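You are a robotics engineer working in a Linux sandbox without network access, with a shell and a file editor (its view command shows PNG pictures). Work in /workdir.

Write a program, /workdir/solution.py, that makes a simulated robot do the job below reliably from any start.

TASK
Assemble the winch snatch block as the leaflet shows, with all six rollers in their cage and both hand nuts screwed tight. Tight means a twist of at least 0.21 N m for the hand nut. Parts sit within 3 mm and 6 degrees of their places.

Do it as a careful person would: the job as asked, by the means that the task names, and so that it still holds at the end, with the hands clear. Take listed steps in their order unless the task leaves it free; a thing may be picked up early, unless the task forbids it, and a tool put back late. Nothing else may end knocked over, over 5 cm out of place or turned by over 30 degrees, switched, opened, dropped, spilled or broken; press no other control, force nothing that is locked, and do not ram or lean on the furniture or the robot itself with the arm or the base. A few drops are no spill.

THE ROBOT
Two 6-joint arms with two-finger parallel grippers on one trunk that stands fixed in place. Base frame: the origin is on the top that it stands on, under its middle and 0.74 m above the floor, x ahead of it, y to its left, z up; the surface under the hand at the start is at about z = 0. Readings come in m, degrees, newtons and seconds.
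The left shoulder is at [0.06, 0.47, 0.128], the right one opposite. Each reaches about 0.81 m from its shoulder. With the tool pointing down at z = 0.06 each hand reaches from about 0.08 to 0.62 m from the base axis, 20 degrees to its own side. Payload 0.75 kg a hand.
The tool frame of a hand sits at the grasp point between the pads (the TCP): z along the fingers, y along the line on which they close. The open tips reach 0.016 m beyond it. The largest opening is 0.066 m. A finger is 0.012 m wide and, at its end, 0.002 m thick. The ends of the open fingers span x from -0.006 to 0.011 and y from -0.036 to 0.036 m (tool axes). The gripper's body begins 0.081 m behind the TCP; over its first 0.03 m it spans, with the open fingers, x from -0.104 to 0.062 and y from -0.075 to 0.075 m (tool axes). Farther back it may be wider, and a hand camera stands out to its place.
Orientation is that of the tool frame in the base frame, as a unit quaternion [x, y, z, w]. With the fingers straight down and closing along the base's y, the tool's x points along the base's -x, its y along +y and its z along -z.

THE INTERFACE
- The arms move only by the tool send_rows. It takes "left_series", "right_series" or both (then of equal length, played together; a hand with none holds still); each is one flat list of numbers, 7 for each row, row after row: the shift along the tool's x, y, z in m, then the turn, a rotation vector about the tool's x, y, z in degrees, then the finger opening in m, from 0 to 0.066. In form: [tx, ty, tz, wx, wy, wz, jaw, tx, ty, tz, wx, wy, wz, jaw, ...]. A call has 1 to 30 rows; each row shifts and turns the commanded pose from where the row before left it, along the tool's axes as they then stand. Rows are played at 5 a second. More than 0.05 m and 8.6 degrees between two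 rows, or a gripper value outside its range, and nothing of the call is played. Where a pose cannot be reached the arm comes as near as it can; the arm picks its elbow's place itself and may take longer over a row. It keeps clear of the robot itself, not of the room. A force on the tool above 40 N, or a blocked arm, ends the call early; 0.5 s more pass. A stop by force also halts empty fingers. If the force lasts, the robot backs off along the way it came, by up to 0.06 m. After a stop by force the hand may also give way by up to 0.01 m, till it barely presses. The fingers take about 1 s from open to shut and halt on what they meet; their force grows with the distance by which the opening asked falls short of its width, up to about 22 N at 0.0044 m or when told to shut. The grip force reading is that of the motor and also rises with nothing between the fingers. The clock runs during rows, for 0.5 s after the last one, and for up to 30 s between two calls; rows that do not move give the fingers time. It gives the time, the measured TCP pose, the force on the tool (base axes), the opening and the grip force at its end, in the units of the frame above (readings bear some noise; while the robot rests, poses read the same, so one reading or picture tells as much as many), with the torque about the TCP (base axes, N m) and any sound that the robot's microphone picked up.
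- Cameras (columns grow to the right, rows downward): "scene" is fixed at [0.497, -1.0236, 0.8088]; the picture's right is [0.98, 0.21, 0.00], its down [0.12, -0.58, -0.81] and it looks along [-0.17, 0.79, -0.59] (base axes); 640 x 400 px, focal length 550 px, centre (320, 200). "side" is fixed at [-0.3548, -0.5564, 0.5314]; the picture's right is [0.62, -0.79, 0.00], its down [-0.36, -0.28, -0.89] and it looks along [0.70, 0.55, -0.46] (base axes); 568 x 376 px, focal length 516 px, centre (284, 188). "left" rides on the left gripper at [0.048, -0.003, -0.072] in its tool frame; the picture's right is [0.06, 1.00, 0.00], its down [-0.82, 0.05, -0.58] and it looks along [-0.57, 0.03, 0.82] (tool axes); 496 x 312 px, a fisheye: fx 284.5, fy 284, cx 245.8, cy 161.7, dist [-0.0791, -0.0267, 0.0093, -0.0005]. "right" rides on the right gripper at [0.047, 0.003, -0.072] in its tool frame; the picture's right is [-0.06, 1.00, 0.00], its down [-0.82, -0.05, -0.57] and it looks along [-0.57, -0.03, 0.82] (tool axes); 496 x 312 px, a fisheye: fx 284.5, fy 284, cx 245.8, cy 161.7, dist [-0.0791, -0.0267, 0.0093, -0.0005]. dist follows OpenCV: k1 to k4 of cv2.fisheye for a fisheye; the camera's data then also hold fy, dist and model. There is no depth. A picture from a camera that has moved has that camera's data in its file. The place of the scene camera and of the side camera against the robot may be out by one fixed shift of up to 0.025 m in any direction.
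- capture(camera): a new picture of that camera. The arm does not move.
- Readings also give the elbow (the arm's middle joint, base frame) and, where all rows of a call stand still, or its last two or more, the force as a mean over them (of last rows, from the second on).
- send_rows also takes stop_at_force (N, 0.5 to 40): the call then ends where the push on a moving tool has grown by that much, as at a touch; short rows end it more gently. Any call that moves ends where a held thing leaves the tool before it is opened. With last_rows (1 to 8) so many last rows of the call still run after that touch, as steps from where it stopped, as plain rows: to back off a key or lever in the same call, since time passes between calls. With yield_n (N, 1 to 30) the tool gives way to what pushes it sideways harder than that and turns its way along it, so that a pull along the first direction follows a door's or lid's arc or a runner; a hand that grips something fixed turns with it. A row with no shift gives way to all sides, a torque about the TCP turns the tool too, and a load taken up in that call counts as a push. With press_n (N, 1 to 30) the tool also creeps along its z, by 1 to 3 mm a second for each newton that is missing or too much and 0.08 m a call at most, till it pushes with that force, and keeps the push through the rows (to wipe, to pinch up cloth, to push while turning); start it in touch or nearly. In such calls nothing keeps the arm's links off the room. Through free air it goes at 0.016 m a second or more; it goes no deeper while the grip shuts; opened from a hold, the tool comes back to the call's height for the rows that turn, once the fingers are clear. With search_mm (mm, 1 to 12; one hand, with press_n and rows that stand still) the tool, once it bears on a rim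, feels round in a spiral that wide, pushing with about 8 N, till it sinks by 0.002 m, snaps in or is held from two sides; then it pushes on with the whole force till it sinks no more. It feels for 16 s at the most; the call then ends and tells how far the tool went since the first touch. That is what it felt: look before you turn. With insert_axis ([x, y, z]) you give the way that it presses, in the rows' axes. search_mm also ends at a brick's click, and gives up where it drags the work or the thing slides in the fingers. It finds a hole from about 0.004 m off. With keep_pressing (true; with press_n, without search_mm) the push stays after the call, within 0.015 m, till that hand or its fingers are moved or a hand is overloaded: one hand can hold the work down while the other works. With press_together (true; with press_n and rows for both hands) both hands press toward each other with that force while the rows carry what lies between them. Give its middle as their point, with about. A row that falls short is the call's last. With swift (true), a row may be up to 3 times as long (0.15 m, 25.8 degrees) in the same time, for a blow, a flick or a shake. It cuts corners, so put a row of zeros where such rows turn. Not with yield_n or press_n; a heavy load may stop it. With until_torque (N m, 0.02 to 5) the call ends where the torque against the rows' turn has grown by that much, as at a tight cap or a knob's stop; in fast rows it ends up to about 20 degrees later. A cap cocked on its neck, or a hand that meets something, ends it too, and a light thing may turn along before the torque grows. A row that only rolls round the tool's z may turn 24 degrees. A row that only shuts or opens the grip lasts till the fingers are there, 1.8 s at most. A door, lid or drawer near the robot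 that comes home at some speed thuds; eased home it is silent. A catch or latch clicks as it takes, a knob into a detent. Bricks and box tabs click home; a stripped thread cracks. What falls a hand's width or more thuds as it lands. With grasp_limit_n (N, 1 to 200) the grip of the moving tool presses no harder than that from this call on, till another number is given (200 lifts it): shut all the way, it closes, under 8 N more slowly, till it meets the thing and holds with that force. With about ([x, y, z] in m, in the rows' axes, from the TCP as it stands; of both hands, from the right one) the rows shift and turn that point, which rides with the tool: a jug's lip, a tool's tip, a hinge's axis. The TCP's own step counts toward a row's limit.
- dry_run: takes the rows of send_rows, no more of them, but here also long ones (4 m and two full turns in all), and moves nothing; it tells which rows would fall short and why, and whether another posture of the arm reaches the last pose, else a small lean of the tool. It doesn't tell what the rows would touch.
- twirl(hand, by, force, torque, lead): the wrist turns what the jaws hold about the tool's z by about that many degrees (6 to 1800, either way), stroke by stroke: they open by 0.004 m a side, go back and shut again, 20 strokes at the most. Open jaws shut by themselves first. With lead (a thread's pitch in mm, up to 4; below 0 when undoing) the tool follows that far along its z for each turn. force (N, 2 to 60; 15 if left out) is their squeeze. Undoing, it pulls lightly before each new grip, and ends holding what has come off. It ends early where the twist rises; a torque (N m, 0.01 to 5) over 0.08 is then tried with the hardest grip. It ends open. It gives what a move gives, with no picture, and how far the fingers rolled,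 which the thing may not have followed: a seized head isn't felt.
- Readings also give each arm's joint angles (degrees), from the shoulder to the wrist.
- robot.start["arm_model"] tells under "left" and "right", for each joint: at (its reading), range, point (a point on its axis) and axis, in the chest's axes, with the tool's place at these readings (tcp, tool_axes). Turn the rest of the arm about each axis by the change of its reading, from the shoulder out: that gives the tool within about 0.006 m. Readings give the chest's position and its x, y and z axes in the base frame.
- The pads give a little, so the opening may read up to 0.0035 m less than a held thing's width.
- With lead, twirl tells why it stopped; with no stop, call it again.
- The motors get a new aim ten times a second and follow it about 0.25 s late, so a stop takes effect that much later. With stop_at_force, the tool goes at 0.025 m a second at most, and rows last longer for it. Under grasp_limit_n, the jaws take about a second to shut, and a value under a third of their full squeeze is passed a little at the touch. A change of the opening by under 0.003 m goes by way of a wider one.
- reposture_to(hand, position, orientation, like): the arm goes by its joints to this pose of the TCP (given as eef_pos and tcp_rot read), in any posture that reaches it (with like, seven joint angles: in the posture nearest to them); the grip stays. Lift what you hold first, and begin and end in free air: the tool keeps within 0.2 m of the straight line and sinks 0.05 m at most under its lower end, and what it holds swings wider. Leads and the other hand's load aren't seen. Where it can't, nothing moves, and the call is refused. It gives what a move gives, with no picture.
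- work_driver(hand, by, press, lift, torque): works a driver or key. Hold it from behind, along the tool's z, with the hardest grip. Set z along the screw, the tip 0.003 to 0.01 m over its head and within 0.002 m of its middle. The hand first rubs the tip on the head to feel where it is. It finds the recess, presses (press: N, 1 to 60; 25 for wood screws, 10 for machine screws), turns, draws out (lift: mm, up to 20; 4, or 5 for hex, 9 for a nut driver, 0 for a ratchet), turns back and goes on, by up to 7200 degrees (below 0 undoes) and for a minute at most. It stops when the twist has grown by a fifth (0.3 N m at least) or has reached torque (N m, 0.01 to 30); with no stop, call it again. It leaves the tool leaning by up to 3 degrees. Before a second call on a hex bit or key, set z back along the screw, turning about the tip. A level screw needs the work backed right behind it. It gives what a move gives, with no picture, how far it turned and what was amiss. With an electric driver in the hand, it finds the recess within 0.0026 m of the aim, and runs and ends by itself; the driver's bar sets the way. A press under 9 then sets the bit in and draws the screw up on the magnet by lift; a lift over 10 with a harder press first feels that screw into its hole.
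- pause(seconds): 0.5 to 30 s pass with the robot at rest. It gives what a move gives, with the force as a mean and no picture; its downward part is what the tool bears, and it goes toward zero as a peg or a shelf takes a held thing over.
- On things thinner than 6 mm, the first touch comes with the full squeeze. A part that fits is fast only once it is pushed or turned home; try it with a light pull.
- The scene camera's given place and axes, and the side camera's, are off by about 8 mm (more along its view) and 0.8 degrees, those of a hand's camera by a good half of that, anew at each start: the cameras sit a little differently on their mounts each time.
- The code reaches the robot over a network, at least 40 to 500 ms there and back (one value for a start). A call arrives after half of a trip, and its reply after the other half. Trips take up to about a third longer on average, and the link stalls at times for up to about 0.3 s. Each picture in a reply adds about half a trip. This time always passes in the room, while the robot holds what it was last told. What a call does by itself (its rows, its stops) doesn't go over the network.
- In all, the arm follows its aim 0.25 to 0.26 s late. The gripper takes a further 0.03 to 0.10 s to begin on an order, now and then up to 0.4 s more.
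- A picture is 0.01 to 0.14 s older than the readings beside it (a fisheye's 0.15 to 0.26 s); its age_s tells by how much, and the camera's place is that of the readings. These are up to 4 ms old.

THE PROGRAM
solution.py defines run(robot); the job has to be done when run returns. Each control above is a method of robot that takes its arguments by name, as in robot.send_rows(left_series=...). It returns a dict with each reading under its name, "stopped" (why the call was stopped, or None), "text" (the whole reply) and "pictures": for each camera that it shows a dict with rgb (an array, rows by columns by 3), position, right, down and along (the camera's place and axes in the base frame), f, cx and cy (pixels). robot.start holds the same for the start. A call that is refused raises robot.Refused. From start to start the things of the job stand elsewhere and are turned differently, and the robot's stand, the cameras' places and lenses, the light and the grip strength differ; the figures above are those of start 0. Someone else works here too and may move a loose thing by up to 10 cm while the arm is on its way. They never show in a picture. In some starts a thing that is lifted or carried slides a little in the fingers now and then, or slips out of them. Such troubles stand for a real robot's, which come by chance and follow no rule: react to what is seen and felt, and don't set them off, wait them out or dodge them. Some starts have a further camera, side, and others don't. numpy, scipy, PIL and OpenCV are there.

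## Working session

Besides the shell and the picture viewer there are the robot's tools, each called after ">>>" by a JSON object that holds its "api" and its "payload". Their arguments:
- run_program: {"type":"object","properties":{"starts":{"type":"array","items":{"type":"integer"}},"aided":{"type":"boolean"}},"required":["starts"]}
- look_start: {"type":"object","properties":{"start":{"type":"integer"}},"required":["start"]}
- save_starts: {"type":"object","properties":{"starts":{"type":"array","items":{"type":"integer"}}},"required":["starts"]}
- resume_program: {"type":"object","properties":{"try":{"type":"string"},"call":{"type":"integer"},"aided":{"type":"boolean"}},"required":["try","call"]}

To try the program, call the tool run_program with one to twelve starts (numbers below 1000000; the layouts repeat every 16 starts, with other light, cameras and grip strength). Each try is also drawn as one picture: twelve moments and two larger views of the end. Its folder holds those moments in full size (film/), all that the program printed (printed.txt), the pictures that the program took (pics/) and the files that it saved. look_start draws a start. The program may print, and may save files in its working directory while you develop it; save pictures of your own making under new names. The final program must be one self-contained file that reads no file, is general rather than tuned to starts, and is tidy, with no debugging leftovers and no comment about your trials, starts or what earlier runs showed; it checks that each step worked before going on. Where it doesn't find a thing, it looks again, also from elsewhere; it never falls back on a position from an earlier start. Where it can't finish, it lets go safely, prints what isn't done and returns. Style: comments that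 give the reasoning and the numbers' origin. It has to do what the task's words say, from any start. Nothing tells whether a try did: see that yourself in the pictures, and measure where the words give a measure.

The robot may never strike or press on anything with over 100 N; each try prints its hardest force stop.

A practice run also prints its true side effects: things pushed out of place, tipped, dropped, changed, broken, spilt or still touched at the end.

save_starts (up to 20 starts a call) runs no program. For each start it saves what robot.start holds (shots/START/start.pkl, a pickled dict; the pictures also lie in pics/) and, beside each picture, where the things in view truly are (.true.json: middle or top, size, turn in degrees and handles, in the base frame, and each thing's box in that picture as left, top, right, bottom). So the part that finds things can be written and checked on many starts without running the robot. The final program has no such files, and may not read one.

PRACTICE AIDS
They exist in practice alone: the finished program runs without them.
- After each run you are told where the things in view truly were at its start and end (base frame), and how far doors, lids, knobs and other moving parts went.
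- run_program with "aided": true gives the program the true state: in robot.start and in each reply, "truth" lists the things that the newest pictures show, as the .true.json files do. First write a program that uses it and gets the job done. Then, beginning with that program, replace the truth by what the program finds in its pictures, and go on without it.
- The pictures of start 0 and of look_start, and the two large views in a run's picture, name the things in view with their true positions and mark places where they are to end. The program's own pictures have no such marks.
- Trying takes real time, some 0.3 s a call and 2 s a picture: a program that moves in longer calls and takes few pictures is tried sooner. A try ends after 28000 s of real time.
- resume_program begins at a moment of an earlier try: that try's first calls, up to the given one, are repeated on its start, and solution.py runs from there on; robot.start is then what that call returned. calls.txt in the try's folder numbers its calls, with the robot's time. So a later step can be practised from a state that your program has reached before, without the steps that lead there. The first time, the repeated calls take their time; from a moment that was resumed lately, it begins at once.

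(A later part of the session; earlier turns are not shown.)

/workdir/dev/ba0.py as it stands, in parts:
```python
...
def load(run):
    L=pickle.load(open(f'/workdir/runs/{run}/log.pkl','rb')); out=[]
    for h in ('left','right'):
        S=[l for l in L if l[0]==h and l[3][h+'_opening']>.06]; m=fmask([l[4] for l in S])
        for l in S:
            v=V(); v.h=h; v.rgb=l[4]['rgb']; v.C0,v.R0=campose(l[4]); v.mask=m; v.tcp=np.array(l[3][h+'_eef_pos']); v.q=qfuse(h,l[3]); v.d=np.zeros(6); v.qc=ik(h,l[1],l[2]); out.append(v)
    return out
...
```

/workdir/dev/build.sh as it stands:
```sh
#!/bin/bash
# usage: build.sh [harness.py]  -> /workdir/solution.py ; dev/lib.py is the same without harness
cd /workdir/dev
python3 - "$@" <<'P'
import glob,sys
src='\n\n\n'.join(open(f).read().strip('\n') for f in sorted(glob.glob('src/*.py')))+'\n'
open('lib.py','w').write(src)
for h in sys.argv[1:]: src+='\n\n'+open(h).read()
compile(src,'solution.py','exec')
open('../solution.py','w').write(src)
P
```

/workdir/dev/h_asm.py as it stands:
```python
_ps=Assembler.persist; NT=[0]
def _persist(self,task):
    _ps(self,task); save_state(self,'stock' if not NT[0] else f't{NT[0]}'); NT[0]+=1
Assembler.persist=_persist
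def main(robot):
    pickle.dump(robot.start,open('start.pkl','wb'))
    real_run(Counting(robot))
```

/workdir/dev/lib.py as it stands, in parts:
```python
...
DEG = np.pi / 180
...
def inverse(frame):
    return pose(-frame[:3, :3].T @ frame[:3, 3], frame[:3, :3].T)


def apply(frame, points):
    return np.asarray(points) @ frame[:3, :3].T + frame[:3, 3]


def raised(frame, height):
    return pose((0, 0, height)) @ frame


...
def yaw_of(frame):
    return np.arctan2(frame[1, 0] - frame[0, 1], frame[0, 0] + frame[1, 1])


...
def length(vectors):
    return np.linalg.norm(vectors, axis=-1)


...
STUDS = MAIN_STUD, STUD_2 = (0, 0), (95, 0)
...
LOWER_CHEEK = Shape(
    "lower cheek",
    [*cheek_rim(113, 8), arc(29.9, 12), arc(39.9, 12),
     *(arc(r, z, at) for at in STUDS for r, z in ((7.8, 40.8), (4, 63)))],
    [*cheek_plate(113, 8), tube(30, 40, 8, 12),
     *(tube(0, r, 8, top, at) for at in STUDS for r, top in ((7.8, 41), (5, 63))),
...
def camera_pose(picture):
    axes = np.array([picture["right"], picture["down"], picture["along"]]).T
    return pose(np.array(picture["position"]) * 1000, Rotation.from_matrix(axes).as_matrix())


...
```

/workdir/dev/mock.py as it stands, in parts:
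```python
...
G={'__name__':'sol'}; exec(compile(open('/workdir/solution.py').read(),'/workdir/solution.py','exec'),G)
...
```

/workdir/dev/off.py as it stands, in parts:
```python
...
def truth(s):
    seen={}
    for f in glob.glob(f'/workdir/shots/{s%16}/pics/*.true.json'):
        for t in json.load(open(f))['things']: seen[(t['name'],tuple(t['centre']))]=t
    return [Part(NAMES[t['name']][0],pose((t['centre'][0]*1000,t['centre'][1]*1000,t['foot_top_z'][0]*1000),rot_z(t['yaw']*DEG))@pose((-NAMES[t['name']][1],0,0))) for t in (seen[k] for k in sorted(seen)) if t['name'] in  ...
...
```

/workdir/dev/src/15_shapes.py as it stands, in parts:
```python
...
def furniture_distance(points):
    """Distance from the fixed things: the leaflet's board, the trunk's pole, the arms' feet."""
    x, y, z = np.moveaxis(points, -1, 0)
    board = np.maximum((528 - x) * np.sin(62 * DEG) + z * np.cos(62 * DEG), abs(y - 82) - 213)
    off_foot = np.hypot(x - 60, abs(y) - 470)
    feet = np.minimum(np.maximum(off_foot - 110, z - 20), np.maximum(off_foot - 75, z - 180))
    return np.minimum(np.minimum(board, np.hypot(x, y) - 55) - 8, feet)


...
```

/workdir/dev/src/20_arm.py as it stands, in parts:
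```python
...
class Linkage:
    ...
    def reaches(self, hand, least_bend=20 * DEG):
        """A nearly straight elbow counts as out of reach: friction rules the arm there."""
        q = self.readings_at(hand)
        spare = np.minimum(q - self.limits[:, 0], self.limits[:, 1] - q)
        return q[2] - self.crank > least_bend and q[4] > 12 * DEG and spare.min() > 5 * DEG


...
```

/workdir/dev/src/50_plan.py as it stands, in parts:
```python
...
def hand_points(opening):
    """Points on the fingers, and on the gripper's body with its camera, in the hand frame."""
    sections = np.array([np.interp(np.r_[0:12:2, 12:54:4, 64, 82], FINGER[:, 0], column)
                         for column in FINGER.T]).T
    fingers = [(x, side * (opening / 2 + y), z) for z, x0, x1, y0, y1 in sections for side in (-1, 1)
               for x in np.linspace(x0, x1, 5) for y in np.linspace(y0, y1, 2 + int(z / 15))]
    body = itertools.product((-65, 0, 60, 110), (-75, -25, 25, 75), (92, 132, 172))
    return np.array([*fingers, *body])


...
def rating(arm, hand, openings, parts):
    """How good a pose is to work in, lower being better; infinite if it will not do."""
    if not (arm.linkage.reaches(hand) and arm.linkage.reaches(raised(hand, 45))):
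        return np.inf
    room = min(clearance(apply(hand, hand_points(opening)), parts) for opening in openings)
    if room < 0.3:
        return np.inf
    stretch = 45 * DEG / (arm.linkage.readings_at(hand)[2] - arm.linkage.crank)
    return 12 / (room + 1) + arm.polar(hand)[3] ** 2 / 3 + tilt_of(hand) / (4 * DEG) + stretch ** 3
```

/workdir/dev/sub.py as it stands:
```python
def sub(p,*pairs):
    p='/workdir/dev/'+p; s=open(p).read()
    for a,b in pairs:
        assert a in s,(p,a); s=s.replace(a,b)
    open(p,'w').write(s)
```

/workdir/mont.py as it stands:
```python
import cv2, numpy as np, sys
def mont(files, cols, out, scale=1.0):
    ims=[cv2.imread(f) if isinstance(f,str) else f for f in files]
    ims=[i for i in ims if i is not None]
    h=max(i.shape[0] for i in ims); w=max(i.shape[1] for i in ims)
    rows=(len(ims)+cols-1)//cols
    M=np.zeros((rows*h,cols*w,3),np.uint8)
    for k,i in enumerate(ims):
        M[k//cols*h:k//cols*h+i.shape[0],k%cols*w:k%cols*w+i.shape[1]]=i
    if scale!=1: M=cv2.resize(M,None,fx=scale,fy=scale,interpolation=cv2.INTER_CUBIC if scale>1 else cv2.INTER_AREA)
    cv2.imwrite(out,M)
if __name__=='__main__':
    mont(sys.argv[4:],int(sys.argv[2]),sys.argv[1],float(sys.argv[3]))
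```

```bash
cd /workdir; cat dev/src/80_build.py; cat dev/mock.py; cat dev/off.py
```

```text
# ------------------------------------------------------------------------- the assembly

class Step(NamedTuple):
    """One part's way into the block; all heights count from the lower cheek's underside."""
    shape: Shape
    seat: tuple           # where it comes to rest
    gate: float           # the height at which the fit becomes close
    tips: float = 0       # the fingertips stay above this; the part falls the rest of the way
    guides: tuple = ()    # the parts, loose themselves, that it has to be centred on


STUD_TOP = 63
THREAD_START = 52   # a nut slides freely over a stud's tip down to here
NUT_HOME = 43       # and bears on the upper cheek here,
PITCH = 1.5         # six turns later
# The wrist's friction makes up 0.05 N m of a reading, so this is about 0.32 N m on the nut:
# half as much again as is asked for. From 0.45 N m on, the nut prises the fingers apart.
TIGHT = 0.37
STEPS = [
    Step(WASHER, (0, 0, 8), 41, 13),
    Step(SHEAVE, (0, 0, 12), 17),
    Step(RACE, (0, 0, 12), 41),
    Step(CAGE, (0, 0, 12), 34, 34, (RACE, SHEAVE)),
    *(Step(ROLLER, tuple(polar(22.4, a, 14)), 34, 35, (RACE, SHEAVE, CAGE)) for a in PRONGS - 30 * DEG),
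    Step(WASHER, (0, 0, 34), 41, 34),
    Step(BUSH, (*STUD_2, 8), 41),
    Step(EYE, (*STUD_2, 8), 38, 22, (BUSH,)),
    Step(UPPER_CHEEK, (0, 0, 38), 43),
    *(Step(NUT, (*stud, THREAD_START), STUD_TOP) for stud in STUDS),
]


class Assembler(Handler):

    # ---- keeping track of the block

    def study_cheek(self):
        """Looks at the lower cheek from close by, so that the calibration is best there."""
        cheek, views = self.block[0], []
        arm = self.nearest_arm(cheek.pose)
        radius, bearing = arm.polar(cheek.pose @ pose((30, 0, 0)))[:2]
        for roll, height in ((-120, 85), (-40, 110), (40, 85), (120, 110)):
            hand = arm.from_polar(min(radius, 530), bearing, height, roll * DEG)
            if rating(arm, hand, (OPEN,), ()) < np.inf and self.allowed(arm, hand):
                self.travel(arm, hand)
                views.append(arm.look())
                self.track_block(views[-1])
        self.scenes.append((views, [cheek]))
        calibrate_finely(self.arms, self.scenes)
        note("cheek", cheek, views)

    def seat(self, step):
        """Where the step's part belongs, as the block stands now."""
        frame = self.block[0].pose
        guides = [part for part in self.block if part.shape in step.guides]
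        if step.shape is ROLLER:
            frame = pose(frame[:3, 3], rot_z(yaw_of(guides[-1].pose)))
        stud = apply(frame, (*(STUD_2 if step.shape is EYE else MAIN_STUD), 0))
        shift = np.mean([part.position - stud for part in guides] or [np.zeros(3)], axis=0)
        return pose(shift * (1, 1, 0)) @ frame @ pose(step.seat)

    def in_block(self, part):
        """A part's pose in the lower cheek's frame."""
        return inverse(self.block[0].pose) @ part.pose

    def track_block(self, view, guides=(), newcomer=None):
        """Updates the block's pose, as every touch may shift it, and those of the guides."""
        others = self.block + [newcomer] * bool(newcomer)
        locate(self.block, view, others, 3)
        refine(self.block[0], [view], spread(2, 0.05, 0.02, 2), others, riders=self.block[1:])
        note("block", others, [view])
        if self.block[0].support < FAINT:
            raise Setback("the block is not where it was")
        for part in self.block:
            if part.shape in guides:
                refine(part, [view], spread(0.3, 0.02, 0.02, 3), others, (3, 1.5))
                note("guide", None, [], part.shape.name, part.support, pz(self.in_block(part)))

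    def find_block(self):
        """Seeks the block as a whole, first round its last place and then all over the bench."""
        seats = [(LOWER_CHEEK, (0, 0, 0))] + [step[:2] for step in STEPS[:len(self.block) - 1]]
        whole = Shape("block", [shape.edges + (*seat, 0, 0, 0, 0) for shape, seat in seats],
                      [row + (x, y, 0, 0, z, z) for shape, (x, y, z) in seats for row in shape.tubes],
                      360, (0,))
        for search in (lambda: self.look_round(self.block[0].pose), lambda: Search(self.survey())):
            for found in search().find(whole, 1, self.loose, 0.3):
                note("refound", None, [], found.support, pz(found.pose))
                if found.support > 0.3:
                    carry(self.block, found.pose)
                    self.block[0].support = found.support
                    return
        raise Setback("the block is not to be seen")

    # ---- putting a part in

    def check_load(self, arm, view, knocked):
        """Measures how the part lies in the fingers; a knock may have tilted or raised it."""
        part = arm.load
        part.pose = view.hand @ arm.held
        slid = copy.copy(part)
        refine(part, [view], spread(1, 2, 3, 3) if knocked else spread(1, 0.3, 0.3, 3),
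               self.block, (6, 3, 2))
        locate([slid], view, self.block, 3, 12)
        refine(slid, [view], spread(3, 4, 4, 5), self.block, (6, 4, 3, 2))
        slide = twist_between(view.hand @ arm.held, slid.pose)
        note("held", part, [view], arm.opening, slid.support, twist_between(arm.held, inverse(view.hand) @ slid.pose) / (1, 1, 1, DEG, DEG, DEG))
        far = length(slide[:3]) > 4.5 or length(slide[3:5]) > 6 * DEG
        if arm.opening < 3 or part.support < max(FAINT, 0.7 * slid.support * far):
            raise Setback(f"the {part.shape.name} has slipped")
        arm.held = inverse(view.hand) @ part.pose

    def clear_seat(self, step, part):
        """Moves aside what stands where the part will go; the eye juts out over the bench."""
        placed = Part(step.shape, self.seat(step))
        for other in self.loose:
            if other is not part and any(placed.covers(apply(other.pose, (x, y, 0)), radius + 3)
                                         for x, y, _, radius, *_ in other.shape.tubes):
                self.relocate(other, self.nearest_arm(placed.pose), [placed])

    def install(self, step):
        part = self.take(step.shape)
        self.clear_seat(step, part)
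        leans = np.array([0, -12, 12] if step.shape in (RACE, ROLLER, BUSH, EYE) else [0]) * DEG
        arm = self.fetch(part, raised(self.seat(step), 10), leans)
        hold = inverse(arm.held)
        # The part is let go at this height; where it can, it is pressed 1 mm onto its seat.
        end = max(step.seat[2] - 1, step.tips + 5 * np.sin(tilt_of(hold)) - hold[2, 3])
        place = raised(self.seat(step), end - step.seat[2])
        best = self.best_allowed(arm, self.placings(arm, part, hold, place))
        if not best:
            raise Setback(f"there is no room to put the {part.shape.name} in")
        arm.held = inverse(best[1]) @ place

        def hand_at(height):
            return raised(self.seat(step), height - step.seat[2]) @ inverse(arm.held)

        def sight(knocked=False):
            view = arm.look()
            self.check_load(arm, view, knocked)
            self.track_block(view, step.guides, part)

        self.travel(arm, hand_at(STUD_TOP + 30))
        arm.approach(hand_at(STUD_TOP + 9))
        if step.gate < STUD_TOP:
            sight()
            arm.lower(hand_at(step.gate + 10), pace=8)
        # The arm is too soft sideways to slide a part that bears on an edge, so it lifts it and
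        # tries again: after a new picture, and from the third time on a little aside as well.
        for attempt in range(7):
            sight(knocked=attempt > 0)
            aside = pose(polar(0.7 * (attempt > 1), attempt * 2.4))
            if arm.lower(aside @ hand_at(step.gate - 5), pace=3) < 2:
                arm.lower(aside @ hand_at(end), steering=0.15)
            note("SHORT", None, [], part.shape.name, attempt, (arm.hand @ arm.held)[2, 3] - self.block[0].position[2], end)
            if -arm.miss(hand_at(end))[2] < 3:
                break
            arm.rise(10)
        else:
            raise Setback(f"the {part.shape.name} does not go in")
        self.release(arm, 5)
        arm.jaw = OPEN
        arm.rise(10)
        self.confirm(arm, step, part)

    def confirm(self, arm, step, part):
        """Checks that the part has reached its seat, rather than stuck on the way there."""
        views, seen_from = [], arm.polar(arm.plan)
        for turn in np.array([0, 50, -50, 100, -100]) * DEG:
            hand = arm.from_polar(*seen_from[:2], TRAVEL, wrap(seen_from[3] + turn))
            if turn:
                if rating(arm, raised(hand, -30), (OPEN,), ()) == np.inf or not self.allowed(arm, hand):
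                    continue
                self.travel(arm, hand)
            views.append(arm.look())
            part.pose = self.seat(step)
            self.track_block(views[-1], step.guides, part)
            trials = [Part(part.shape, self.seat(step) @ pose((0, 0, height), rot_z(yaw * DEG)))
                      for height in np.arange(0, step.gate - step.seat[2] + 3, 3)
                      for yaw in ((0, -4, 4) if part.shape is EYE else (0,))]
            for trial in trials:
                refine(trial, views, spread(0.7, 1, 1, 5), self.block)
            best = max(trials, key=lambda trial: trial.support)
            seated = max((trial for trial in trials if self.in_block(trial)[2, 3] < step.seat[2] + 2.2),
                         key=lambda trial: trial.support, default=Part(part.shape, part.pose))
            note("SEATED", [seated] + self.block, views, pz(self.in_block(seated)), "best", best.support, self.in_block(best)[2, 3])
            if seated.support > max(0.25, 0.75 * best.support):
                self.loose.remove(part)
                self.block.append(seated)
                return
        if best.support > SEEN:   # it is taken out again from where it has stuck
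            part.pose, part.evidence, self.handled = best.pose, 1.0, None
        raise Setback(f"the {part.shape.name} has not reached its seat")

    # ---- turning a part that is in

    def sight_seated(self, arm, part, freedom):
        view = arm.look()
        self.track_block(view)
        if refine(part, [view], freedom, self.block, (6, 3, 1.5)) < FAINT:
            raise Setback(f"the {part.shape.name} is not to be seen in the block")
        note("turning", part, [view], pz(self.in_block(part)))

    def align_eye(self):
        """Centres the eye's shank between the pins, which leave it some 5 degrees either way."""
        eye = self.block[-1]
        arm = self.nearest_arm(eye.pose)
        width, holds = turning_grip(8, 44, (0, 180, -30, 30, 150, 210))
        for _ in range(4):
            askew = yaw_of(self.in_block(eye))
            if abs(askew) < 2.5 * DEG:
                return
            hands = [pose(eye.position, rot_z(yaw_of(eye.pose))) @ hold for hold in holds]
            best = self.best_allowed(arm, ((rating(arm, hand, (width, width + 12), self.others(eye))
                                            + i // 2 + self.whim(), hand) for i, hand in enumerate(hands)))
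            if not best:
                break
            arm.jaw = width + 12
            self.travel(arm, raised(best[1], 60))
            arm.approach(raised(best[1], 20))
            self.close_on(arm, eye, best[1], width)
            arm.roll(-askew)
            arm.fingers(width + 12)
            arm.rise(60)
            eye.pose = eye.pose @ pose(axes=rot_z(-askew / 2))
            self.sight_seated(arm, eye, spread(0.7, 0.5, 1, 5))
        raise Setback("the eye stays askew")

    def strokes(self, arm, nut):
        """The longest run of grips round a nut that there is room for, in clockwise order."""
        width, holds = GRIPS[NUT]
        hands = sorted((raised(nut.pose @ hold, 2) for hold in holds), key=lambda h: -arm.polar(h)[3])

        def has_room(hand):
            return (abs(arm.polar(hand)[3]) < 160 * DEG
                    and clearance(apply(hand, hand_points(width + 14)), ()) > 3)

        runs = [list(run) for fits, run in itertools.groupby(hands, has_room) if fits]
        return max(runs, key=len, default=[])

    def tighten(self):
        """Screws the newest nut down stroke by stroke, measuring its height before each."""
        nut, width = self.block[-1], GRIPS[NUT][0]
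        arm = self.nearest_arm(nut.pose)
        for stroke in range(60):
            hands = self.strokes(arm, nut)
            if len(hands) < 2:
                raise Setback("there is no room to turn the hand nut")
            arm.jaw = width + 14
            if stroke:
                arm.roll(arm.polar(hands[0])[3] - arm.polar(arm.plan)[3])
            else:
                self.travel(arm, raised(hands[0], 35))
                arm.approach(raised(hands[0], 18))
            hold, expected = inverse(nut.pose) @ hands[0], self.in_block(nut)[2, 3]
            self.sight_seated(arm, nut, spread(0.1, 1, 0.02, 10))
            # A quick turn into the stop would prise the fingers off and shove the block, so
            # the last 0.8 mm are left to slow steps.
            free = (min(expected, self.in_block(nut)[2, 3]) - NUT_HOME - 0.8) / PITCH * 2 * np.pi
            sweep = (len(hands) - 1) * NUT.period
            self.close_on(arm, nut, nut.pose @ hold, width)
            start, quick = arm.q[5], np.clip(free, 0, sweep)
            try:
                arm.roll(-quick, until_torque=0.3)
                tight = self.feel_home(arm, sweep - quick)
            finally:
                angle = arm.q[5] - start
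                nut.pose = nut.pose @ pose((0, 0, -PITCH * angle / (2 * np.pi)), rot_z(-angle))
            arm.fingers(width + 14)
            arm.rise(18)
            if tight:
                self.sight_seated(arm, nut, spread(0.1, 1, 0.02, 10))
                if self.in_block(nut)[2, 3] > NUT_HOME + 2:
                    raise Setback("the hand nut binds above the upper cheek")
                return
        raise Setback("the hand nut does not run down")

    def feel_home(self, arm, sweep):
        """Turns the gripped nut on in small steps; tells whether it became tight in this sweep.

        Once the nut bears, the twist grows by 0.012 N m a degree. If a weak grip begins to give
        way before the full twist, 0.3 N m as read still leaves the nut over what is asked for.
        """
        twist, narrowest = 0.0, arm.opening
        while sweep > 0:
            step = np.clip((TIGHT - twist) / 0.025, 1.5, 12) * DEG
            arm.roll(-step)
            sweep, narrowest = sweep - step, min(narrowest, arm.opening)
            # A single reading is noisy by 0.03 N m, so two in a row have to agree.
            held, twist = min(twist, arm.twist), arm.twist
            note("twist", None, [], arm.q[5] / DEG, twist, arm.opening)
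            if held > (0.3 if arm.opening > narrowest + 0.6 else TIGHT):
                return True
            if arm.opening > narrowest + 1.2:
                break
        return False

    # ---- the whole job

    def take(self, shape):
        """A loose part of this shape; if none is known, the bench is surveyed afresh."""
        if not any(part.shape.upright is shape for part in self.loose):
            self.restock(Search(self.survey(self.dice.uniform(-12, 12))), least=SEEN - 0.015 * self.setbacks)
        parts = [part for part in self.loose if part.shape.upright is shape]
        if not parts:
            raise Setback(f"no {shape.name} is to be seen")
        return max(parts, key=lambda part: part.evidence)

    def free_hands(self):
        """Lifts both hands clear, and stands on the bench what they still carry."""
        for arm in self.arms:
            if arm.load:
                arm.load.pose = arm.hand @ arm.held
                arm.fingers(0)
                if arm.opening < 3:
                    arm.load = None
            if not arm.load and not arm.jaw:
                arm.fingers(arm.opening + 8)
            if arm.hand[2, 3] < TRAVEL - 10:
                arm.rise(TRAVEL - arm.hand[2, 3])
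            if arm.load:
                self.set_down(arm, self.nearest_arm(self.block[0].pose))
            arm.jaw = OPEN

    def recover(self):
        """After a setback, looks afresh for whatever may have moved."""
        self.free_hands()
        if self.block and self.block[0].support < FAINT:
            self.find_block()
        if self.handled in self.loose:
            self.loose.remove(self.handled)
            self.restock(self.look_round(self.handled.pose))

    def persist(self, task):
        """Does a task, with up to seven more attempts after setbacks."""
        for self.setbacks in itertools.count():
            try:
                if self.setbacks:
                    self.recover()
                return task()
            except Setback as setback:
                note("SETBACK", None, [], setback)
                if self.setbacks == 7:
                    raise

    def tasks(self):
        """The job's tasks, each with the words for it."""
        yield "find the parts", self.take_stock
        yield "measure the lower cheek", self.study_cheek
        for step in STEPS:
            yield f"put in the {step.shape.name}", functools.partial(self.install, step)
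            if step.shape is EYE:
                yield "centre the eye", self.align_eye
            if step.shape is NUT:
                yield "tighten the hand nut", self.tighten

    def withdraw(self):
        self.handled = None
        self.free_hands()
        for arm in self.arms:
            self.park(arm)


def run(robot):
    assembler = Assembler(robot)
    tasks = list(assembler.tasks())
    try:
        while tasks:
            assembler.persist(tasks[0][1])
            tasks.pop(0)
        print("The snatch block is assembled, and both hand nuts are tight.")
    except Setback as setback:
        print(f"Stopped, as {setback}. Not done: {', '.join(map(first, tasks))}.")
    try:
        assembler.persist(assembler.withdraw)
    except Setback as setback:
        print(f"The hands could not be withdrawn, as {setback}.")
# smoke test: runs solution.py against an ideal robot that replays a recorded survey; later fits are faked
import sys,os,pickle,runpy,shutil,glob,numpy as np,cv2
from scipy.spatial.transform import Rotation as Ro
d='/workdir/runs/'+sys.argv[1]; shutil.rmtree('/tmp/mock',ignore_errors=True); os.makedirs('/tmp/mock'); os.chdir('/tmp/mock')
G={'__name__':'sol'}; exec(compile(open('/workdir/solution.py').read(),'/workdir/solution.py','exec'),G)
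class R:
    class Refused(Exception): pass
    def __init__(s): s.start=pickle.load(open(d+'/start.pkl','rb')); s.s={k:v for k,v in s.start.items() if k!='pictures'}; s.n=0
    def send_rows(s,**k):
        for h in('left','right'):
            for r in np.reshape(k.get(h+'_series',[]),(-1,7)):
                q=Ro.from_quat(s.s[h+'_tcp_rot']); s.s[h+'_eef_pos']=s.s[h+'_eef_pos']+q.apply(r[:3]); s.s[h+'_tcp_rot']=(q*Ro.from_rotvec(r[3:6],degrees=True)).as_quat(); s.s[h+'_opening']=max(r[6],W[0]/1000)
        return dict(s.s,stopped=None,text='')
    def dry_run(s,**k): return dict(text='')
    def pause(s,**k): return dict(s.s,stopped=None,text='')
    def twirl(s,**k): return dict(s.s,stopped=None,text='')
    def capture(s,camera):
        r=pickle.load(open(f'{d}/view{min(s.n,20):03d}.pkl','rb')); s.n+=1
        return dict(pictures={camera:dict(r['pic'],rgb=cv2.imdecode(r['png'],1)[...,::-1])})
r=R(); W=[0]; rf=G['refine']
def refine(part,*a,**k):
    p=part.pose; rf(part,*a,**k)
    if r.n>21:
        G["carry"]([part,*k.get("riders",())],p); part.support=.7
        if part.shape in G["GRIPS"] and sys._getframe(2).f_code.co_name=="pick": W[0]=G['GRIPS'][part.shape][0]-1
    return part.support
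G['refine']=refine
for nm in('locate','calibrate_finely'):
    def mk(f): return lambda *a,**k: f(*a,**k) if r.n<=21 else None
    G[nm]=mk(G[nm])
sys.path.insert(0,'/workdir/dev'); import off
def stock(b):
    r.n=22; b.scenes=[]; P=G['Part']; b.loose=[P(G['SHAPES'][p.shape.name],p.pose) for p in off.truth(int(sys.argv[2]) if sys.argv[2:] else 0)]+[P(G['NUT'],G['pose']((385,-400,0)))]
    for p in b.loose: p.support=p.evidence=.7
    b.trays=[P(G['TRAY'],G['pose'](c)) for c in((376,-204,0),(365,358,0))]
    G['Search'].find=lambda s,sh,*a,**k:[p for p in b.loose if p.shape is sh][:1]
G['Bench'].take_stock=stock
G['Linkage'].lag=lambda s,q,sense:0
G['run'](r)
# offline helpers built on lib
import sys,pickle,glob,json,time; sys.path.insert(0,'/workdir/dev'); sys.path.insert(0,'/workdir')
import lib
from lib import *
from mont import mont
np.set_printoptions(precision=2,suppress=True,linewidth=200)
class Fake:
    def __init__(s,start): s.start=start
def mkview(arm,reply,pic):
    arm._take(reply); v=View(arm,pic); v.rgb=pic['rgb']; return v
def survey(d):
    st,log=pickle.load(open(d+'/survey.pkl','rb')); arms={s:Arm(Fake(st),s) for s in ('left','right')}
    return st,arms,[mkview(arms[s],r,p) for s,r,p in log]
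NAMES={'lower cheek':(LOWER_CHEEK,39),'upper cheek':(UPPER_CHEEK,30),'thrust washer':(WASHER,0),'rope sheave':(SHEAVE,0),'inner race':(RACE,0),'roller cage':(CAGE,0),'steel roller':(ROLLER,0),'spacer bush':(BUSH,0),'anchor eye':(EYE,36),'hand nut':(NUT,0)}
def truth(s):
    seen={}
    for f in glob.glob(f'/workdir/shots/{s%16}/pics/*.true.json'):
        for t in json.load(open(f))['things']: seen[(t['name'],tuple(t['centre']))]=t
    return [Part(NAMES[t['name']][0],pose((t['centre'][0]*1000,t['centre'][1]*1000,t['foot_top_z'][0]*1000),rot_z(t['yaw']*DEG))@pose((-NAMES[t['name']][1],0,0))) for t in (seen[k] for k in sorted(seen)) if t['name'] in NAMES]
def draw(v,parts=(),z=1,mask=False,pts=None,crop=None,col=(0,255,0)):
    im=cv2.resize(np.ascontiguousarray(v.rgb[:,:,::-1]),None,fx=z,fy=z,interpolation=cv2.INTER_CUBIC)
    if mask:
        c,_=cv2.findContours(cv2.resize(v.clear,None,fx=z,fy=z),cv2.RETR_LIST,cv2.CHAIN_APPROX_NONE); cv2.drawContours(im,c,-1,(255,0,255),1)
    P=[v.visible_outline(p,parts)[1] for p in parts]+([pts] if pts is not None else [])
    for px in P:
        for a,b in ((px+.5)*z-.5).round().astype(int):
            if 0<=a<496*z-1 and 0<=b<312*z-1: im[b:b+1+(z>2),a:a+1+(z>2)]=col
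    if crop is not None:
        c=(v.project(crop[0])*z).astype(int); im=cv2.getRectSubPix(im,(crop[1],crop[1]),(float(c[0]),float(c[1])))
    return im
def show(P,T):
    for p in P:
        d=min((q for q in T if q.shape is p.shape),key=lambda q:apart(q.pose,p.pose),default=None)
        print(f'   {p.shape.name:12s}{p.support:.2f}',p.position.round(),(p.position-d.position).round(1) if d and apart(d.pose,p.pose)<12 else 'FALSE')
def crops(V,pos,parts=(),z=3,size=150,n=8):
    return ([draw(v,parts,z,True,crop=(np.array(pos,float),size)) for v in V if v.faces(np.array(pos,float),0) and sample(v.clear,v.project(np.array([[pos]],float)))[0,0]]+[np.zeros((size,size,3),np.uint8)]*n)[:n]
def boot(d):
    st,arms,V=survey(d); A=list(arms.values())
    for a in A: fit_mount(a,[v for v in V if v.arm is a])
    calibrate_roughly(A,V); S=Search(V); P=[]
    for sh,n in ((LOWER_CHEEK,1),(UPPER_CHEEK,1),(WASHER,2)): P+=S.find(sh,n,P,6)
    calibrate_finely(A,[(V,P)]); return A,V,P
def mosaic(V,z,area=BENCH):
    area=np.array(area); T=np.zeros((*area[1,::-1],3)); W=np.zeros((*area[1,::-1],1))+1e-9
    for v in V:
        c=v.colours; v.colours=v.rgb[...,::-1].astype(np.int16)*LEVELS; w,im,ok=v.plan(area,z); v.colours=c
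        T[w]+=im*ok[...,None]; W[w]+=ok[...,None]
    return (T/W).astype(np.uint8)
def dims(obs,label='',reach=2.5):
    """obs: list of (view, part, others). Fits per edge group an outward offset and a height offset."""
    sh=obs[0][1].shape; E=sh.edges; gap=length(np.diff(E[:,:3],axis=0)); 
    cut=np.r_[0,1+np.flatnonzero((gap>7.5)|(np.diff(E[:,2])!=0)|(np.diff(E[:,6])!=0)|((E[1:,3:6]*E[:-1,3:6]).sum(1)<.75)),len(E)]
    out=[]
    for a,b in zip(cut,cut[1:]):
        rows=[]
        for v,p,o in obs:
            sh.edges=E[a:b]; P,px,n=v.visible_outline(p,o); P0=v.outline(E[a:b],p.pose)[0]; sh.edges=E
            if not len(P): continue
            k=[length(P0-x).argmin() for x in P]; N=np.c_[seen_from_above(E[a:b])[1],np.zeros(b-a)][k]@p.pose[:3,:3].T
            rows.append((np.c_[((v.project(P+.01*N)-px)*n).sum(1),((v.project(P+.01*p.pose[:3,2])-px)*n).sum(1)]*100,*v.find_edges(px,n,reach)))
        if not rows: continue
        J,m,c=map(np.concatenate,zip(*rows)); st,_=robust_step(J,m,c,.5,np.eye(2),np.zeros(2))
        out.append(f'[{E[a,0]:.0f},{E[a,1]:.0f},{E[a,2]:.0f}] dr{st[0]:+.2f} dz{st[1]:+.2f} s{(c*np.exp(-((m-J@st)/.9)**2)).mean():.2f}')
    print(sh.name,label,len(obs),'; '.join(out[:9]))
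def loadview(d,n,arms=None,raw=False):
    r=pickle.load(open(f'{d}/view{n:03d}.pkl','rb')); pic=dict(r['pic'],rgb=cv2.imdecode(r['png'],1)[...,::-1])
    if arms is None:
        a=Arm(Fake(ST0),r['side'])
    else: a=arms[r['side']]
    if not raw: a.linkage.errors=r['errors']; a.mount=raised(r['mount'],2.1*(d.split('/')[-1]<'011'))
    v=mkview(a,r['reply'],pic); v.n=n; return v
ST0=pickle.load(open('/workdir/shots/0/start.pkl','rb'))
SHAPES={v.name:v for v in vars(lib).values() if isinstance(v,Shape)}
for v in LYING.values(): v.name='lying '+v.name; SHAPES[v.name]=v
def restock(d,cls=None):
    b=(cls or Bench)(Fake(pickle.load(open(d+'/start.pkl','rb')))); arms={a.side:a for a in b.arms}
    V=[loadview(d,n,arms,True) for n in range(sum(map(len,SURVEY.values())))]; b.survey=lambda:V; b.take_stock(); return b,V
def stocked(d,n=21):
    d='/workdir/runs/'+d; s=pickle.load(open(d+'/state_stock.pkl','rb')); st=pickle.load(open(d+'/start.pkl','rb')); arms={}
    for ad,ld in s['arms']:
        a=Arm(Fake(st),ad['side']); a.mount=ad['mount']; a.linkage.errors=ld['errors']; arms[a.side]=a
    return [loadview(d,k,arms,True) for k in range(n)],[Part(SHAPES[k],f) for k,f,*_ in s['loose']]
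```

```bash
cd /workdir; cat > /tmp/e.py <<'E'
from sub import sub
sub('mock.py',("    G['Search'].find=","    b.block=[p for p in b.loose if p.shape is G['LOWER_CHEEK']]; b.loose.remove(b.block[0])\n    G['Search'].find="),
("        return dict(s.s,stopped=None,text='')\n    def dry_run","        s.s['left_torque']=s.s['right_torque']=[0,0,.5]\n        return dict(s.s,stopped=None,text='')\n    def dry_run"))
E
./py /tmp/e.py; (time timeout 550 python3 dev/mock.py 016_start0 0) 2>&1 | tail; grep -vE "lower|block|guide" /tmp/mock/log.txt | cut -c1-150 | tail -40
```

```text
Stopped, as there is no room to turn the hand nut. Not done: tighten the hand nut.

real	1m0.948s
user	0m32.759s
sys	0m0.574s
c748 sighted v81 hand nut s0.70 [570.0 -202.0 0.0][0.0 0.0 167.0] 2.18
c756 closed [4.4 -0.0 -2.2][0.0 -12.0 -90.0] 29.00
c775 setdown hand nut s0.70 [168.9 -28.9 -8.0][0.0 0.0 -13.8] -8.00
c777 pick hand nut s0.70 [168.9 -28.9 0.0][0.0 0.0 -13.8] left 4.44 507.48 0.00
c782 sighted v82 hand nut s0.70 [168.9 -28.9 0.0][0.0 0.0 -13.8] 3.28
c787 sighted v83 hand nut s0.70 [168.9 -28.9 0.0][0.0 0.0 -13.8] 3.31
c795 closed [3.4 0.0 -3.0][-0.0 0.0 90.0] 29.00
c804 held v84 hand nut s0.70 [231.4 102.1 72.6][-0.0 -0.0 -149.0] inhand [3.4 0.0 -3.0][-0.0 0.0 -90.0] 29.00 0.70 [0.0 0.0 0.0 0.0 -0.0 -0.0]
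c811 SHORT hand nut 0 51.00 51
c815 SEATED v85 hand nut s0.70 [231.4 102.1 52.0][0.0 0.0 -149.0] [0.0 0.0 52.0][0.0 0.0 0.0] best 0.70 52.00
c815 STATE t17 cpu 30
c821 turning v86 hand nut s0.70 [231.4 102.1 52.0][0.0 0.0 -149.0] [0.0 0.0 52.0][-0.0 -0.0 -0.0]
c832 turning v87 hand nut s0.70 [231.4 102.1 50.9][-0.0 0.0 -59.0] [0.0 0.0 50.9][0.0 -0.0 90.0]
c843 turning v88 hand nut s0.70 [231.4 102.1 49.7][-0.0 0.0 31.0] [0.0 0.0 49.7][0.0 -0.0 -180.0]
c854 turning v89 hand nut s0.70 [231.4 102.1 48.6][-0.0 0.0 121.0] [0.0 0.0 48.6][0.0 -0.0 -90.0]
c865 turning v90 hand nut s0.70 [231.4 102.1 47.5][-0.0 0.0 -149.0] [0.0 0.0 47.5][0.0 -0.0 0.0]
c876 turning v91 hand nut s0.70 [231.4 102.1 46.4][-0.0 0.0 -59.0] [0.0 0.0 46.4][-0.0 -0.0 90.0]
c887 turning v92 hand nut s0.70 [231.4 102.1 45.3][-0.0 0.0 31.0] [0.0 0.0 45.3][-0.0 -0.0 -180.0]
c898 turning v93 hand nut s0.70 [231.4 102.1 44.1][-0.0 0.0 121.0] [0.0 0.0 44.1][-0.0 -0.0 -90.0]
c906 twist -51.00 0.50 29.00
c907 twist -49.50 0.50 29.00
c910 turning v94 hand nut s0.70 [231.4 102.1 43.7][-0.0 0.0 29.5] [0.0 0.0 43.7][0.0 -0.0 178.5]
c910 STATE t18 cpu 32
c912 pick hand nut s0.70 [385.0 -400.0 0.0][0.0 0.0 0.0] right 4.94 329.20 0.00
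c917 sighted v95 hand nut s0.70 [385.0 -400.0 0.0][0.0 0.0 0.0] 3.18
c922 sighted v96 hand nut s0.70 [385.0 -400.0 0.0][0.0 0.0 0.0] 2.50
c930 closed [3.5 -0.0 -3.0][-0.0 -0.0 -0.0] 29.00
c939 held v97 hand nut s0.70 [150.0 53.2 72.6][0.0 0.0 -149.0] inhand [3.5 -0.0 -3.0][-0.0 -0.0 90.0] 29.00 0.70 [-0.0 -0.0 0.0 -0.0 0.0 -0.0]
c946 SHORT hand nut 0 51.00 51
c950 SEATED v98 hand nut s0.70 [150.0 53.2 52.0][0.0 0.0 -149.0] [95.0 0.0 52.0][0.0 0.0 0.0] best 0.70 52.00
c950 STATE t19 cpu 33
c950 SETBACK there is no room to turn the hand nut
c950 SETBACK there is no room to turn the hand nut
c950 SETBACK there is no room to turn the hand nut
c950 SETBACK there is no room to turn the hand nut
c950 SETBACK there is no room to turn the hand nut
c950 SETBACK there is no room to turn the hand nut
c950 SETBACK there is no room to turn the hand nut
c950 SETBACK there is no room to turn the hand nut
c954 STATE t20 cpu 33
```

```bash
cd /workdir; ls runs/016_start0 | grep -v -E "view|truth" | head -40; ls runs/016_start0/film runs/020_start3/film; cat dev/pics.py; cat mont.py
```

```text
calls.txt
film
film.png
log.txt
notes.pkl
pics
printed.txt
solution.py
start.pkl
state_s0.pkl
state_s1.pkl
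state_s10.pkl
state_s11.pkl
state_s12.pkl
state_s13.pkl
state_s14.pkl
state_s2.pkl
state_s3.pkl
state_s4.pkl
state_s5.pkl
state_s6.pkl
state_s7.pkl
state_s8.pkl
state_s9.pkl
state_stock.pkl
trace.pkl
runs/016_start0/film:
00_0s.png
01_41s.png
02_67s.png
03_141s.png
04_180s.png
05_254s.png
06_318s.png
07_440s.png
08_542s.png
09_750s.png
10_877s.png
11_1000s.png

runs/020_start3/film:
00_1118s.png
01_1177s.png
02_1239s.png
03_1239s.png
04_1306s.png
05_1375s.png
06_1448s.png
07_1525s.png
08_1606s.png
09_1606s.png
10_1691s.png
11_1696s.png
# usage: pics.py rundir size zoom view[:note] ...   crops round the noted part with the noted poses drawn
from off import *
d=glob.glob('/workdir/runs/'+sys.argv[1])[0]; size,z=int(sys.argv[2]),int(sys.argv[3]); N=pickle.load(open(d+'/notes.pkl','rb')); ims=[]
args=[]
for a in sys.argv[4:]: args+=[a] if a[0].isdigit() else [f'{n[2][-1]}:{a}' for n in N if n[1]==a]
for a in args:
    n,_,w=a.partition(':'); n=int(n); v=loadview(d,n); m=[x for x in N if n in x[2] and w in x[1]]
    P=[Part(SHAPES[k],f) for k,f in m[-1][3]] if m else []
    c=apply(P[0].pose,(0,0,P[0].shape.height*.7)) if P else v.hand[:3,3]
    im=draw(v,P,z,crop=(c,size) if size else None); cv2.putText(im,f'{n} {m[-1][1] if m else ""}',(2,12),0,.45,(255,255,0)); ims.append(im)
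mont(ims,max(1,min(len(ims),1600//ims[0].shape[1])),'/workdir/v/a.png')
import cv2, numpy as np, sys
def mont(files, cols, out, scale=1.0):
    ims=[cv2.imread(f) if isinstance(f,str) else f for f in files]
    ims=[i for i in ims if i is not None]
    h=max(i.shape[0] for i in ims); w=max(i.shape[1] for i in ims)
    rows=(len(ims)+cols-1)//cols
    M=np.zeros((rows*h,cols*w,3),np.uint8)
    for k,i in enumerate(ims):
        M[k//cols*h:k//cols*h+i.shape[0],k%cols*w:k%cols*w+i.shape[1]]=i
    if scale!=1: M=cv2.resize(M,None,fx=scale,fy=scale,interpolation=cv2.INTER_CUBIC if scale>1 else cv2.INTER_AREA)
    cv2.imwrite(out,M)
if __name__=='__main__':
    mont(sys.argv[4:],int(sys.argv[2]),sys.argv[1],float(sys.argv[3]))
```

View /workdir/start0/pics/000_side.png

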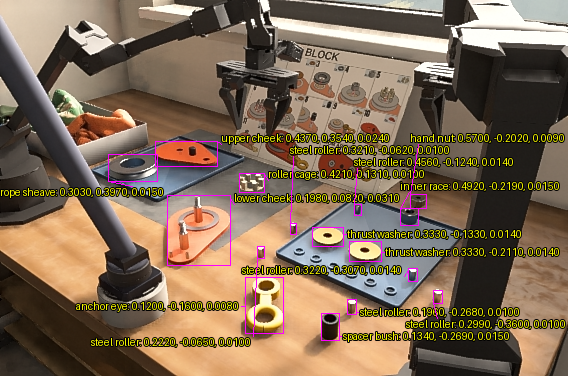

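View /workdir/runs/016_start0/film/10_877s.png

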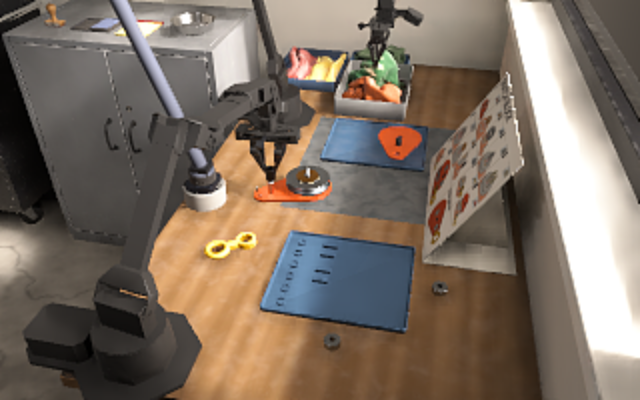

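```bash
cd /workdir; cat > /tmp/a.py <<'E'
from off import *
ims=[]
for s in (0,7):
    st=pickle.load(open(f'/workdir/shots/{s}/start.pkl','rb'))
    for c in ('scene','side'):
        if c not in st['pictures']: continue
        p=st['pictures'][c]; im=np.ascontiguousarray(p['rgb'][...,::-1]); C=camera_pose(p)
        for z in range(0,400,40):
            for P,col in (((0,0,z),(0,255,0)),((-(max(z-50,0))*np.tan(20*DEG),0,z),(0,0,255))):
                l=apply(inverse(C),P); cv2.circle(im,(int(p['cx']+p['f']*l[0]/l[2]),int(p['cy']+p['f']*l[1]/l[2])),2,col,-1)
        ims.append(im)
mont(ims,2,'/workdir/v/a.png',1.2)
E
./py /tmp/a.py
```

```text
(no output)
```

View /workdir/v/a.png

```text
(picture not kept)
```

```bash
cd /workdir; cat > /tmp/e.py <<'E'
from sub import sub
sub('src/15_shapes.py',("    return np.minimum(np.minimum(board, np.hypot(x, y) - 55) - 8, feet)","    pole = np.hypot(x, y) - np.interp(z, (50, 130), (55, 25))\n    return np.minimum(np.minimum(board, pole) - 8, feet)"))
sub('src/50_plan.py',("""    body = itertools.product((-65, 0, 60, 110), (-75, -25, 25, 75), (92, 132, 172))
    return np.array([*fingers, *body])""","""    rail = itertools.product((-30, 40), (-75, -50, 50, 75), (92, 132))
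    cameras = itertools.product((-65, 60, 85, 110), (-28, 0, 28), (92, 132, 172))
    return np.array([*fingers, *rail, *cameras])"""))
E
./py /tmp/e.py; dev/build.sh h_base.py h_asm.py; for s in 0 7; do (time timeout 250 python3 dev/mock.py 016_start0 $s) 2>&1 | head -3; grep SETB /tmp/mock/log.txt; done
```

```text
The snatch block is assembled, and both hand nuts are tight.

real	0m47.485s
Stopped, as no roller is to be seen. Not done: put in the roller, put in the washer, put in the bush, put in the eye, centre the eye, put in the upper cheek, put in the hand nut, tighten the hand nut, put in the hand nut, tighten the hand nut.

real	0m58.857s
c463 SETBACK there is no room to put the roller in
c578 SETBACK no roller is to be seen
c648 SETBACK no roller is to be seen
c718 SETBACK no roller is to be seen
c788 SETBACK no roller is to be seen
c858 SETBACK no roller is to be seen
c928 SETBACK no roller is to be seen
c998 SETBACK no roller is to be seen
```

```bash
cd /workdir; grep -E "pick|setdown|SETB|cheek v|closed" /tmp/mock/log.txt | cut -c1-150 | head -40
```

```text
c22 cheek v3 lower cheek s0.70 [230.6 97.6 0.0][0.0 0.0 172.0] 
c24 pick washer s0.70 [333.0 -211.0 12.0][0.0 0.0 -90.0] right 2.00 376.45 0.00
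c40 closed [0.0 0.0 2.5][0.0 -0.0 -135.0] 55.00
c58 setdown washer s0.70 [157.9 -11.9 -5.5][0.0 -0.0 -58.2] -8.00
c60 pick washer s0.70 [157.9 -11.9 0.0][0.0 0.0 -58.2] left 3.59 491.70 0.00
c75 closed [0.0 -0.0 -0.6][-0.0 -0.0 15.0] 55.00
c105 pick sheave s0.70 [305.0 410.0 4.0][0.0 0.0 -90.0] left 3.56 243.93 0.00
c120 closed [-0.0 41.8 -10.0][-0.0 0.0 -60.0] 25.00
c148 pick inner race s0.70 [434.0 -2.0 0.0][0.0 0.0 -168.0] left 10.82 602.61 12.00
c163 closed [-2.6 0.0 -10.2][0.0 12.0 -120.0] 31.00
c194 pick cage s0.70 [203.0 250.0 0.0][0.0 0.0 95.0] left 4.23 262.36 0.00
c208 closed [0.0 -0.0 -12.6][-0.0 0.0 -120.0] 55.00
c235 pick roller s0.70 [201.0 -413.0 0.0][0.0 0.0 -71.0] right 13.10 151.80 12.00
c251 closed [2.6 -0.0 -10.2][-0.0 -12.0 -90.0] 11.00
c278 pick roller s0.70 [240.0 -381.0 0.0][0.0 0.0 -34.0] right 8.45 200.93 0.00
c292 closed [-0.0 0.0 -10.5][-0.0 0.0 -60.0] 11.00
c319 pick roller s0.70 [260.0 -54.0 0.0][0.0 0.0 176.0] left 5.25 560.81 0.00
c336 closed [0.0 0.0 -10.5][0.0 -0.0 -120.0] 11.00
c362 pick roller s0.70 [297.0 -377.0 0.0][0.0 0.0 -129.0] right 14.88 254.31 12.00
c378 closed [2.6 0.0 -10.2][0.0 -12.0 -150.0] 11.00
c404 pick roller s0.70 [480.0 17.0 0.0][0.0 0.0 -28.0] left 12.97 618.15 12.00
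c420 closed [-2.6 0.0 -10.2][0.0 12.0 15.0] 11.00
c446 pick roller s0.70 [495.0 -118.0 4.0][0.0 0.0 5.0] right 15.94 560.13 12.00
c462 closed [-2.6 0.0 -10.2][0.0 12.0 -45.0] 11.00
c463 SETBACK there is no room to put the roller in
c482 setdown roller s0.70 [126.6 23.6 -8.0][0.0 -0.0 85.3] -8.00
c578 SETBACK no roller is to be seen
c648 SETBACK no roller is to be seen
c718 SETBACK no roller is to be seen
c788 SETBACK no roller is to be seen
c858 SETBACK no roller is to be seen
c928 SETBACK no roller is to be seen
c998 SETBACK no roller is to be seen
```

```bash
cd /workdir; cat > /tmp/e.py <<'E'
from sub import sub
sub('src/50_plan.py',("""    if not (arm.linkage.reaches(hand) and arm.linkage.reaches(raised(hand, 45))):""",
"""    # A plan leaves more headroom than is needed later, as the real grip will differ a little.
    if not all(arm.linkage.reaches(raised(hand, z)) for z in (0, 30 if arm.load else 45)):"""))
E
./py /tmp/e.py; dev/build.sh h_base.py h_asm.py; for s in 7 12; do (time timeout 250 python3 dev/mock.py 016_start0 $s) 2>&1 | head -1|cut -c1-200; grep SETB /tmp/mock/log.txt; done
```

```text
The snatch block is assembled, and both hand nuts are tight.
Stopped, as no hand nut is to be seen. Not done: put in the hand nut, tighten the hand nut.
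c1188 SETBACK no hand can bring the hand nut to its place
c1285 SETBACK no hand nut is to be seen
c1355 SETBACK no hand nut is to be seen
c1425 SETBACK no hand nut is to be seen
c1495 SETBACK no hand nut is to be seen
c1565 SETBACK no hand nut is to be seen
c1635 SETBACK no hand nut is to be seen
c1705 SETBACK no hand nut is to be seen
```

```bash
cd /workdir; grep -E "pick|setdown|SETB|cheek v|held" /tmp/mock/log.txt | cut -c1-130 | tail -24 | head -18; cat > /tmp/a.py <<'E'
from off import *
for s in range(16):
    c=[p for p in truth(s) if p.shape is LOWER_CHEEK][0]
    print(s,[ (apply(c.pose,(*st,0))[:2].round(), [round(length(apply(c.pose,(*st,0))[:2]-(60,y))) for y in (470,-470)]) for st in STUDS], round(yaw_of(c.pose)/DEG))
E
./py /tmp/a.py
```

```text
c813 held v81 eye s0.70 [384.3 -3.1 47.6][-0.0 -0.0 -100.0] inhand [-31.0 0.0 -4.6][0.0 -0.0 -0.0] 17.00 0.70 [0.0 0.0 0.0 0.0 0.0
c828 pick upper cheek s0.70 [437.0 384.0 12.0][0.0 0.0 -90.0] left 4.60 400.00 0.00
c855 held v85 upper cheek s0.70 [400.8 90.4 72.6][0.0 -0.0 -100.0] inhand [-0.0 47.5 -7.0][-0.0 0.0 -90.0] 17.00 0.70 [-0.0 0.0 0.
c859 held v86 upper cheek s0.70 [400.8 90.4 53.0][0.0 -0.0 -100.0] inhand [-0.0 47.5 -7.0][-0.0 0.0 -90.0] 17.00 0.70 [0.0 0.0 -0.
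c871 pick hand nut s0.70 [399.0 -238.0 4.0][0.0 0.0 -139.0] right 3.31 407.50 0.00
c907 setdown hand nut s0.70 [126.3 60.7 -8.0][0.0 -0.0 -142.7] -8.00
c909 pick hand nut s0.70 [126.3 60.7 0.0][0.0 0.0 -142.7] left 4.52 411.26 0.00
c936 held v92 hand nut s0.70 [400.8 90.4 72.6][0.0 -0.0 -100.0] inhand [3.5 0.0 -3.0][-0.0 -0.0 -45.0] 29.00 0.70 [0.0 0.0 0.0 0.0
c1044 pick hand nut s0.70 [385.0 -400.0 0.0][0.0 0.0 0.0] right 2.61 329.20 0.00
c1080 setdown hand nut s0.70 [452.3 -412.9 -8.0][0.0 -0.0 12.7] -8.00
c1082 pick hand nut s0.70 [452.3 -412.9 0.0][0.0 0.0 12.7] right 2.63 393.13 0.00
c1116 setdown hand nut s0.70 [146.1 -87.5 -8.0][-0.0 -0.0 92.4] -8.00
c1118 pick hand nut s0.70 [146.1 -87.5 0.0][0.0 0.0 92.4] right 2.65 388.83 0.00
c1152 setdown hand nut s0.70 [447.4 -387.9 -8.0][0.0 -0.0 2.6] -8.00
c1154 pick hand nut s0.70 [447.4 -387.9 0.0][0.0 0.0 2.6] right 2.64 392.69 0.00
c1188 setdown hand nut s0.70 [156.9 -76.7 -8.0][0.0 -0.0 80.9] -8.00
c1188 SETBACK no hand can bring the hand nut to its place
c1285 SETBACK no hand nut is to be seen
0 [(array([231., 102.]), [406, 597]), (array([150.,  53.]), [426, 531])] -149
1 [(array([204., 101.]), [397, 588]), (array([296., 124.]), [419, 639])] 14
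2 [(array([308., 121.]), [428, 641]), (array([291.,  28.]), [499, 549])] -100
3 [(array([336., 129.]), [439, 659]), (array([334.,  34.]), [515, 574])] -91
4 [(array([320., 134.]), [425, 658]), (array([320.,  39.]), [503, 572])] -90
5 [(array([290., 117.]), [421, 630]), (array([198.,  93.]), [402, 579])] -165
6 [(array([204.,  25.]), [468, 516]), (array([299.,  37.]), [495, 560])] 7
7 [(array([231.,  98.]), [410, 593]), (array([137., 111.]), [367, 586])] 172
8 [(array([235., 105.]), [405, 601]), (array([330., 103.]), [456, 633])] -1
9 [(array([265.,  55.]), [463, 564]), (array([316., 135.]), [422, 657])] 57
10 [(array([254., 120.]), [400, 621]), (array([227.,  29.]), [471, 527])] -107
11 [(array([383.,  61.]), [521, 622]), (array([383., 156.]), [450, 704])] 90
12 [(array([401.,  90.]), [510, 656]), (array([384.,  -3.]), [574, 568])] -100
13 [(array([318.,  99.]), [452, 624]), (array([413., 102.]), [510, 672])] 2
14 [(array([357., 127.]), [453, 667]), (array([262., 134.]), [392, 637])] 176
15 [(array([319., 148.]), [413, 670]), (array([321.,  53.]), [492, 585])] -89
```

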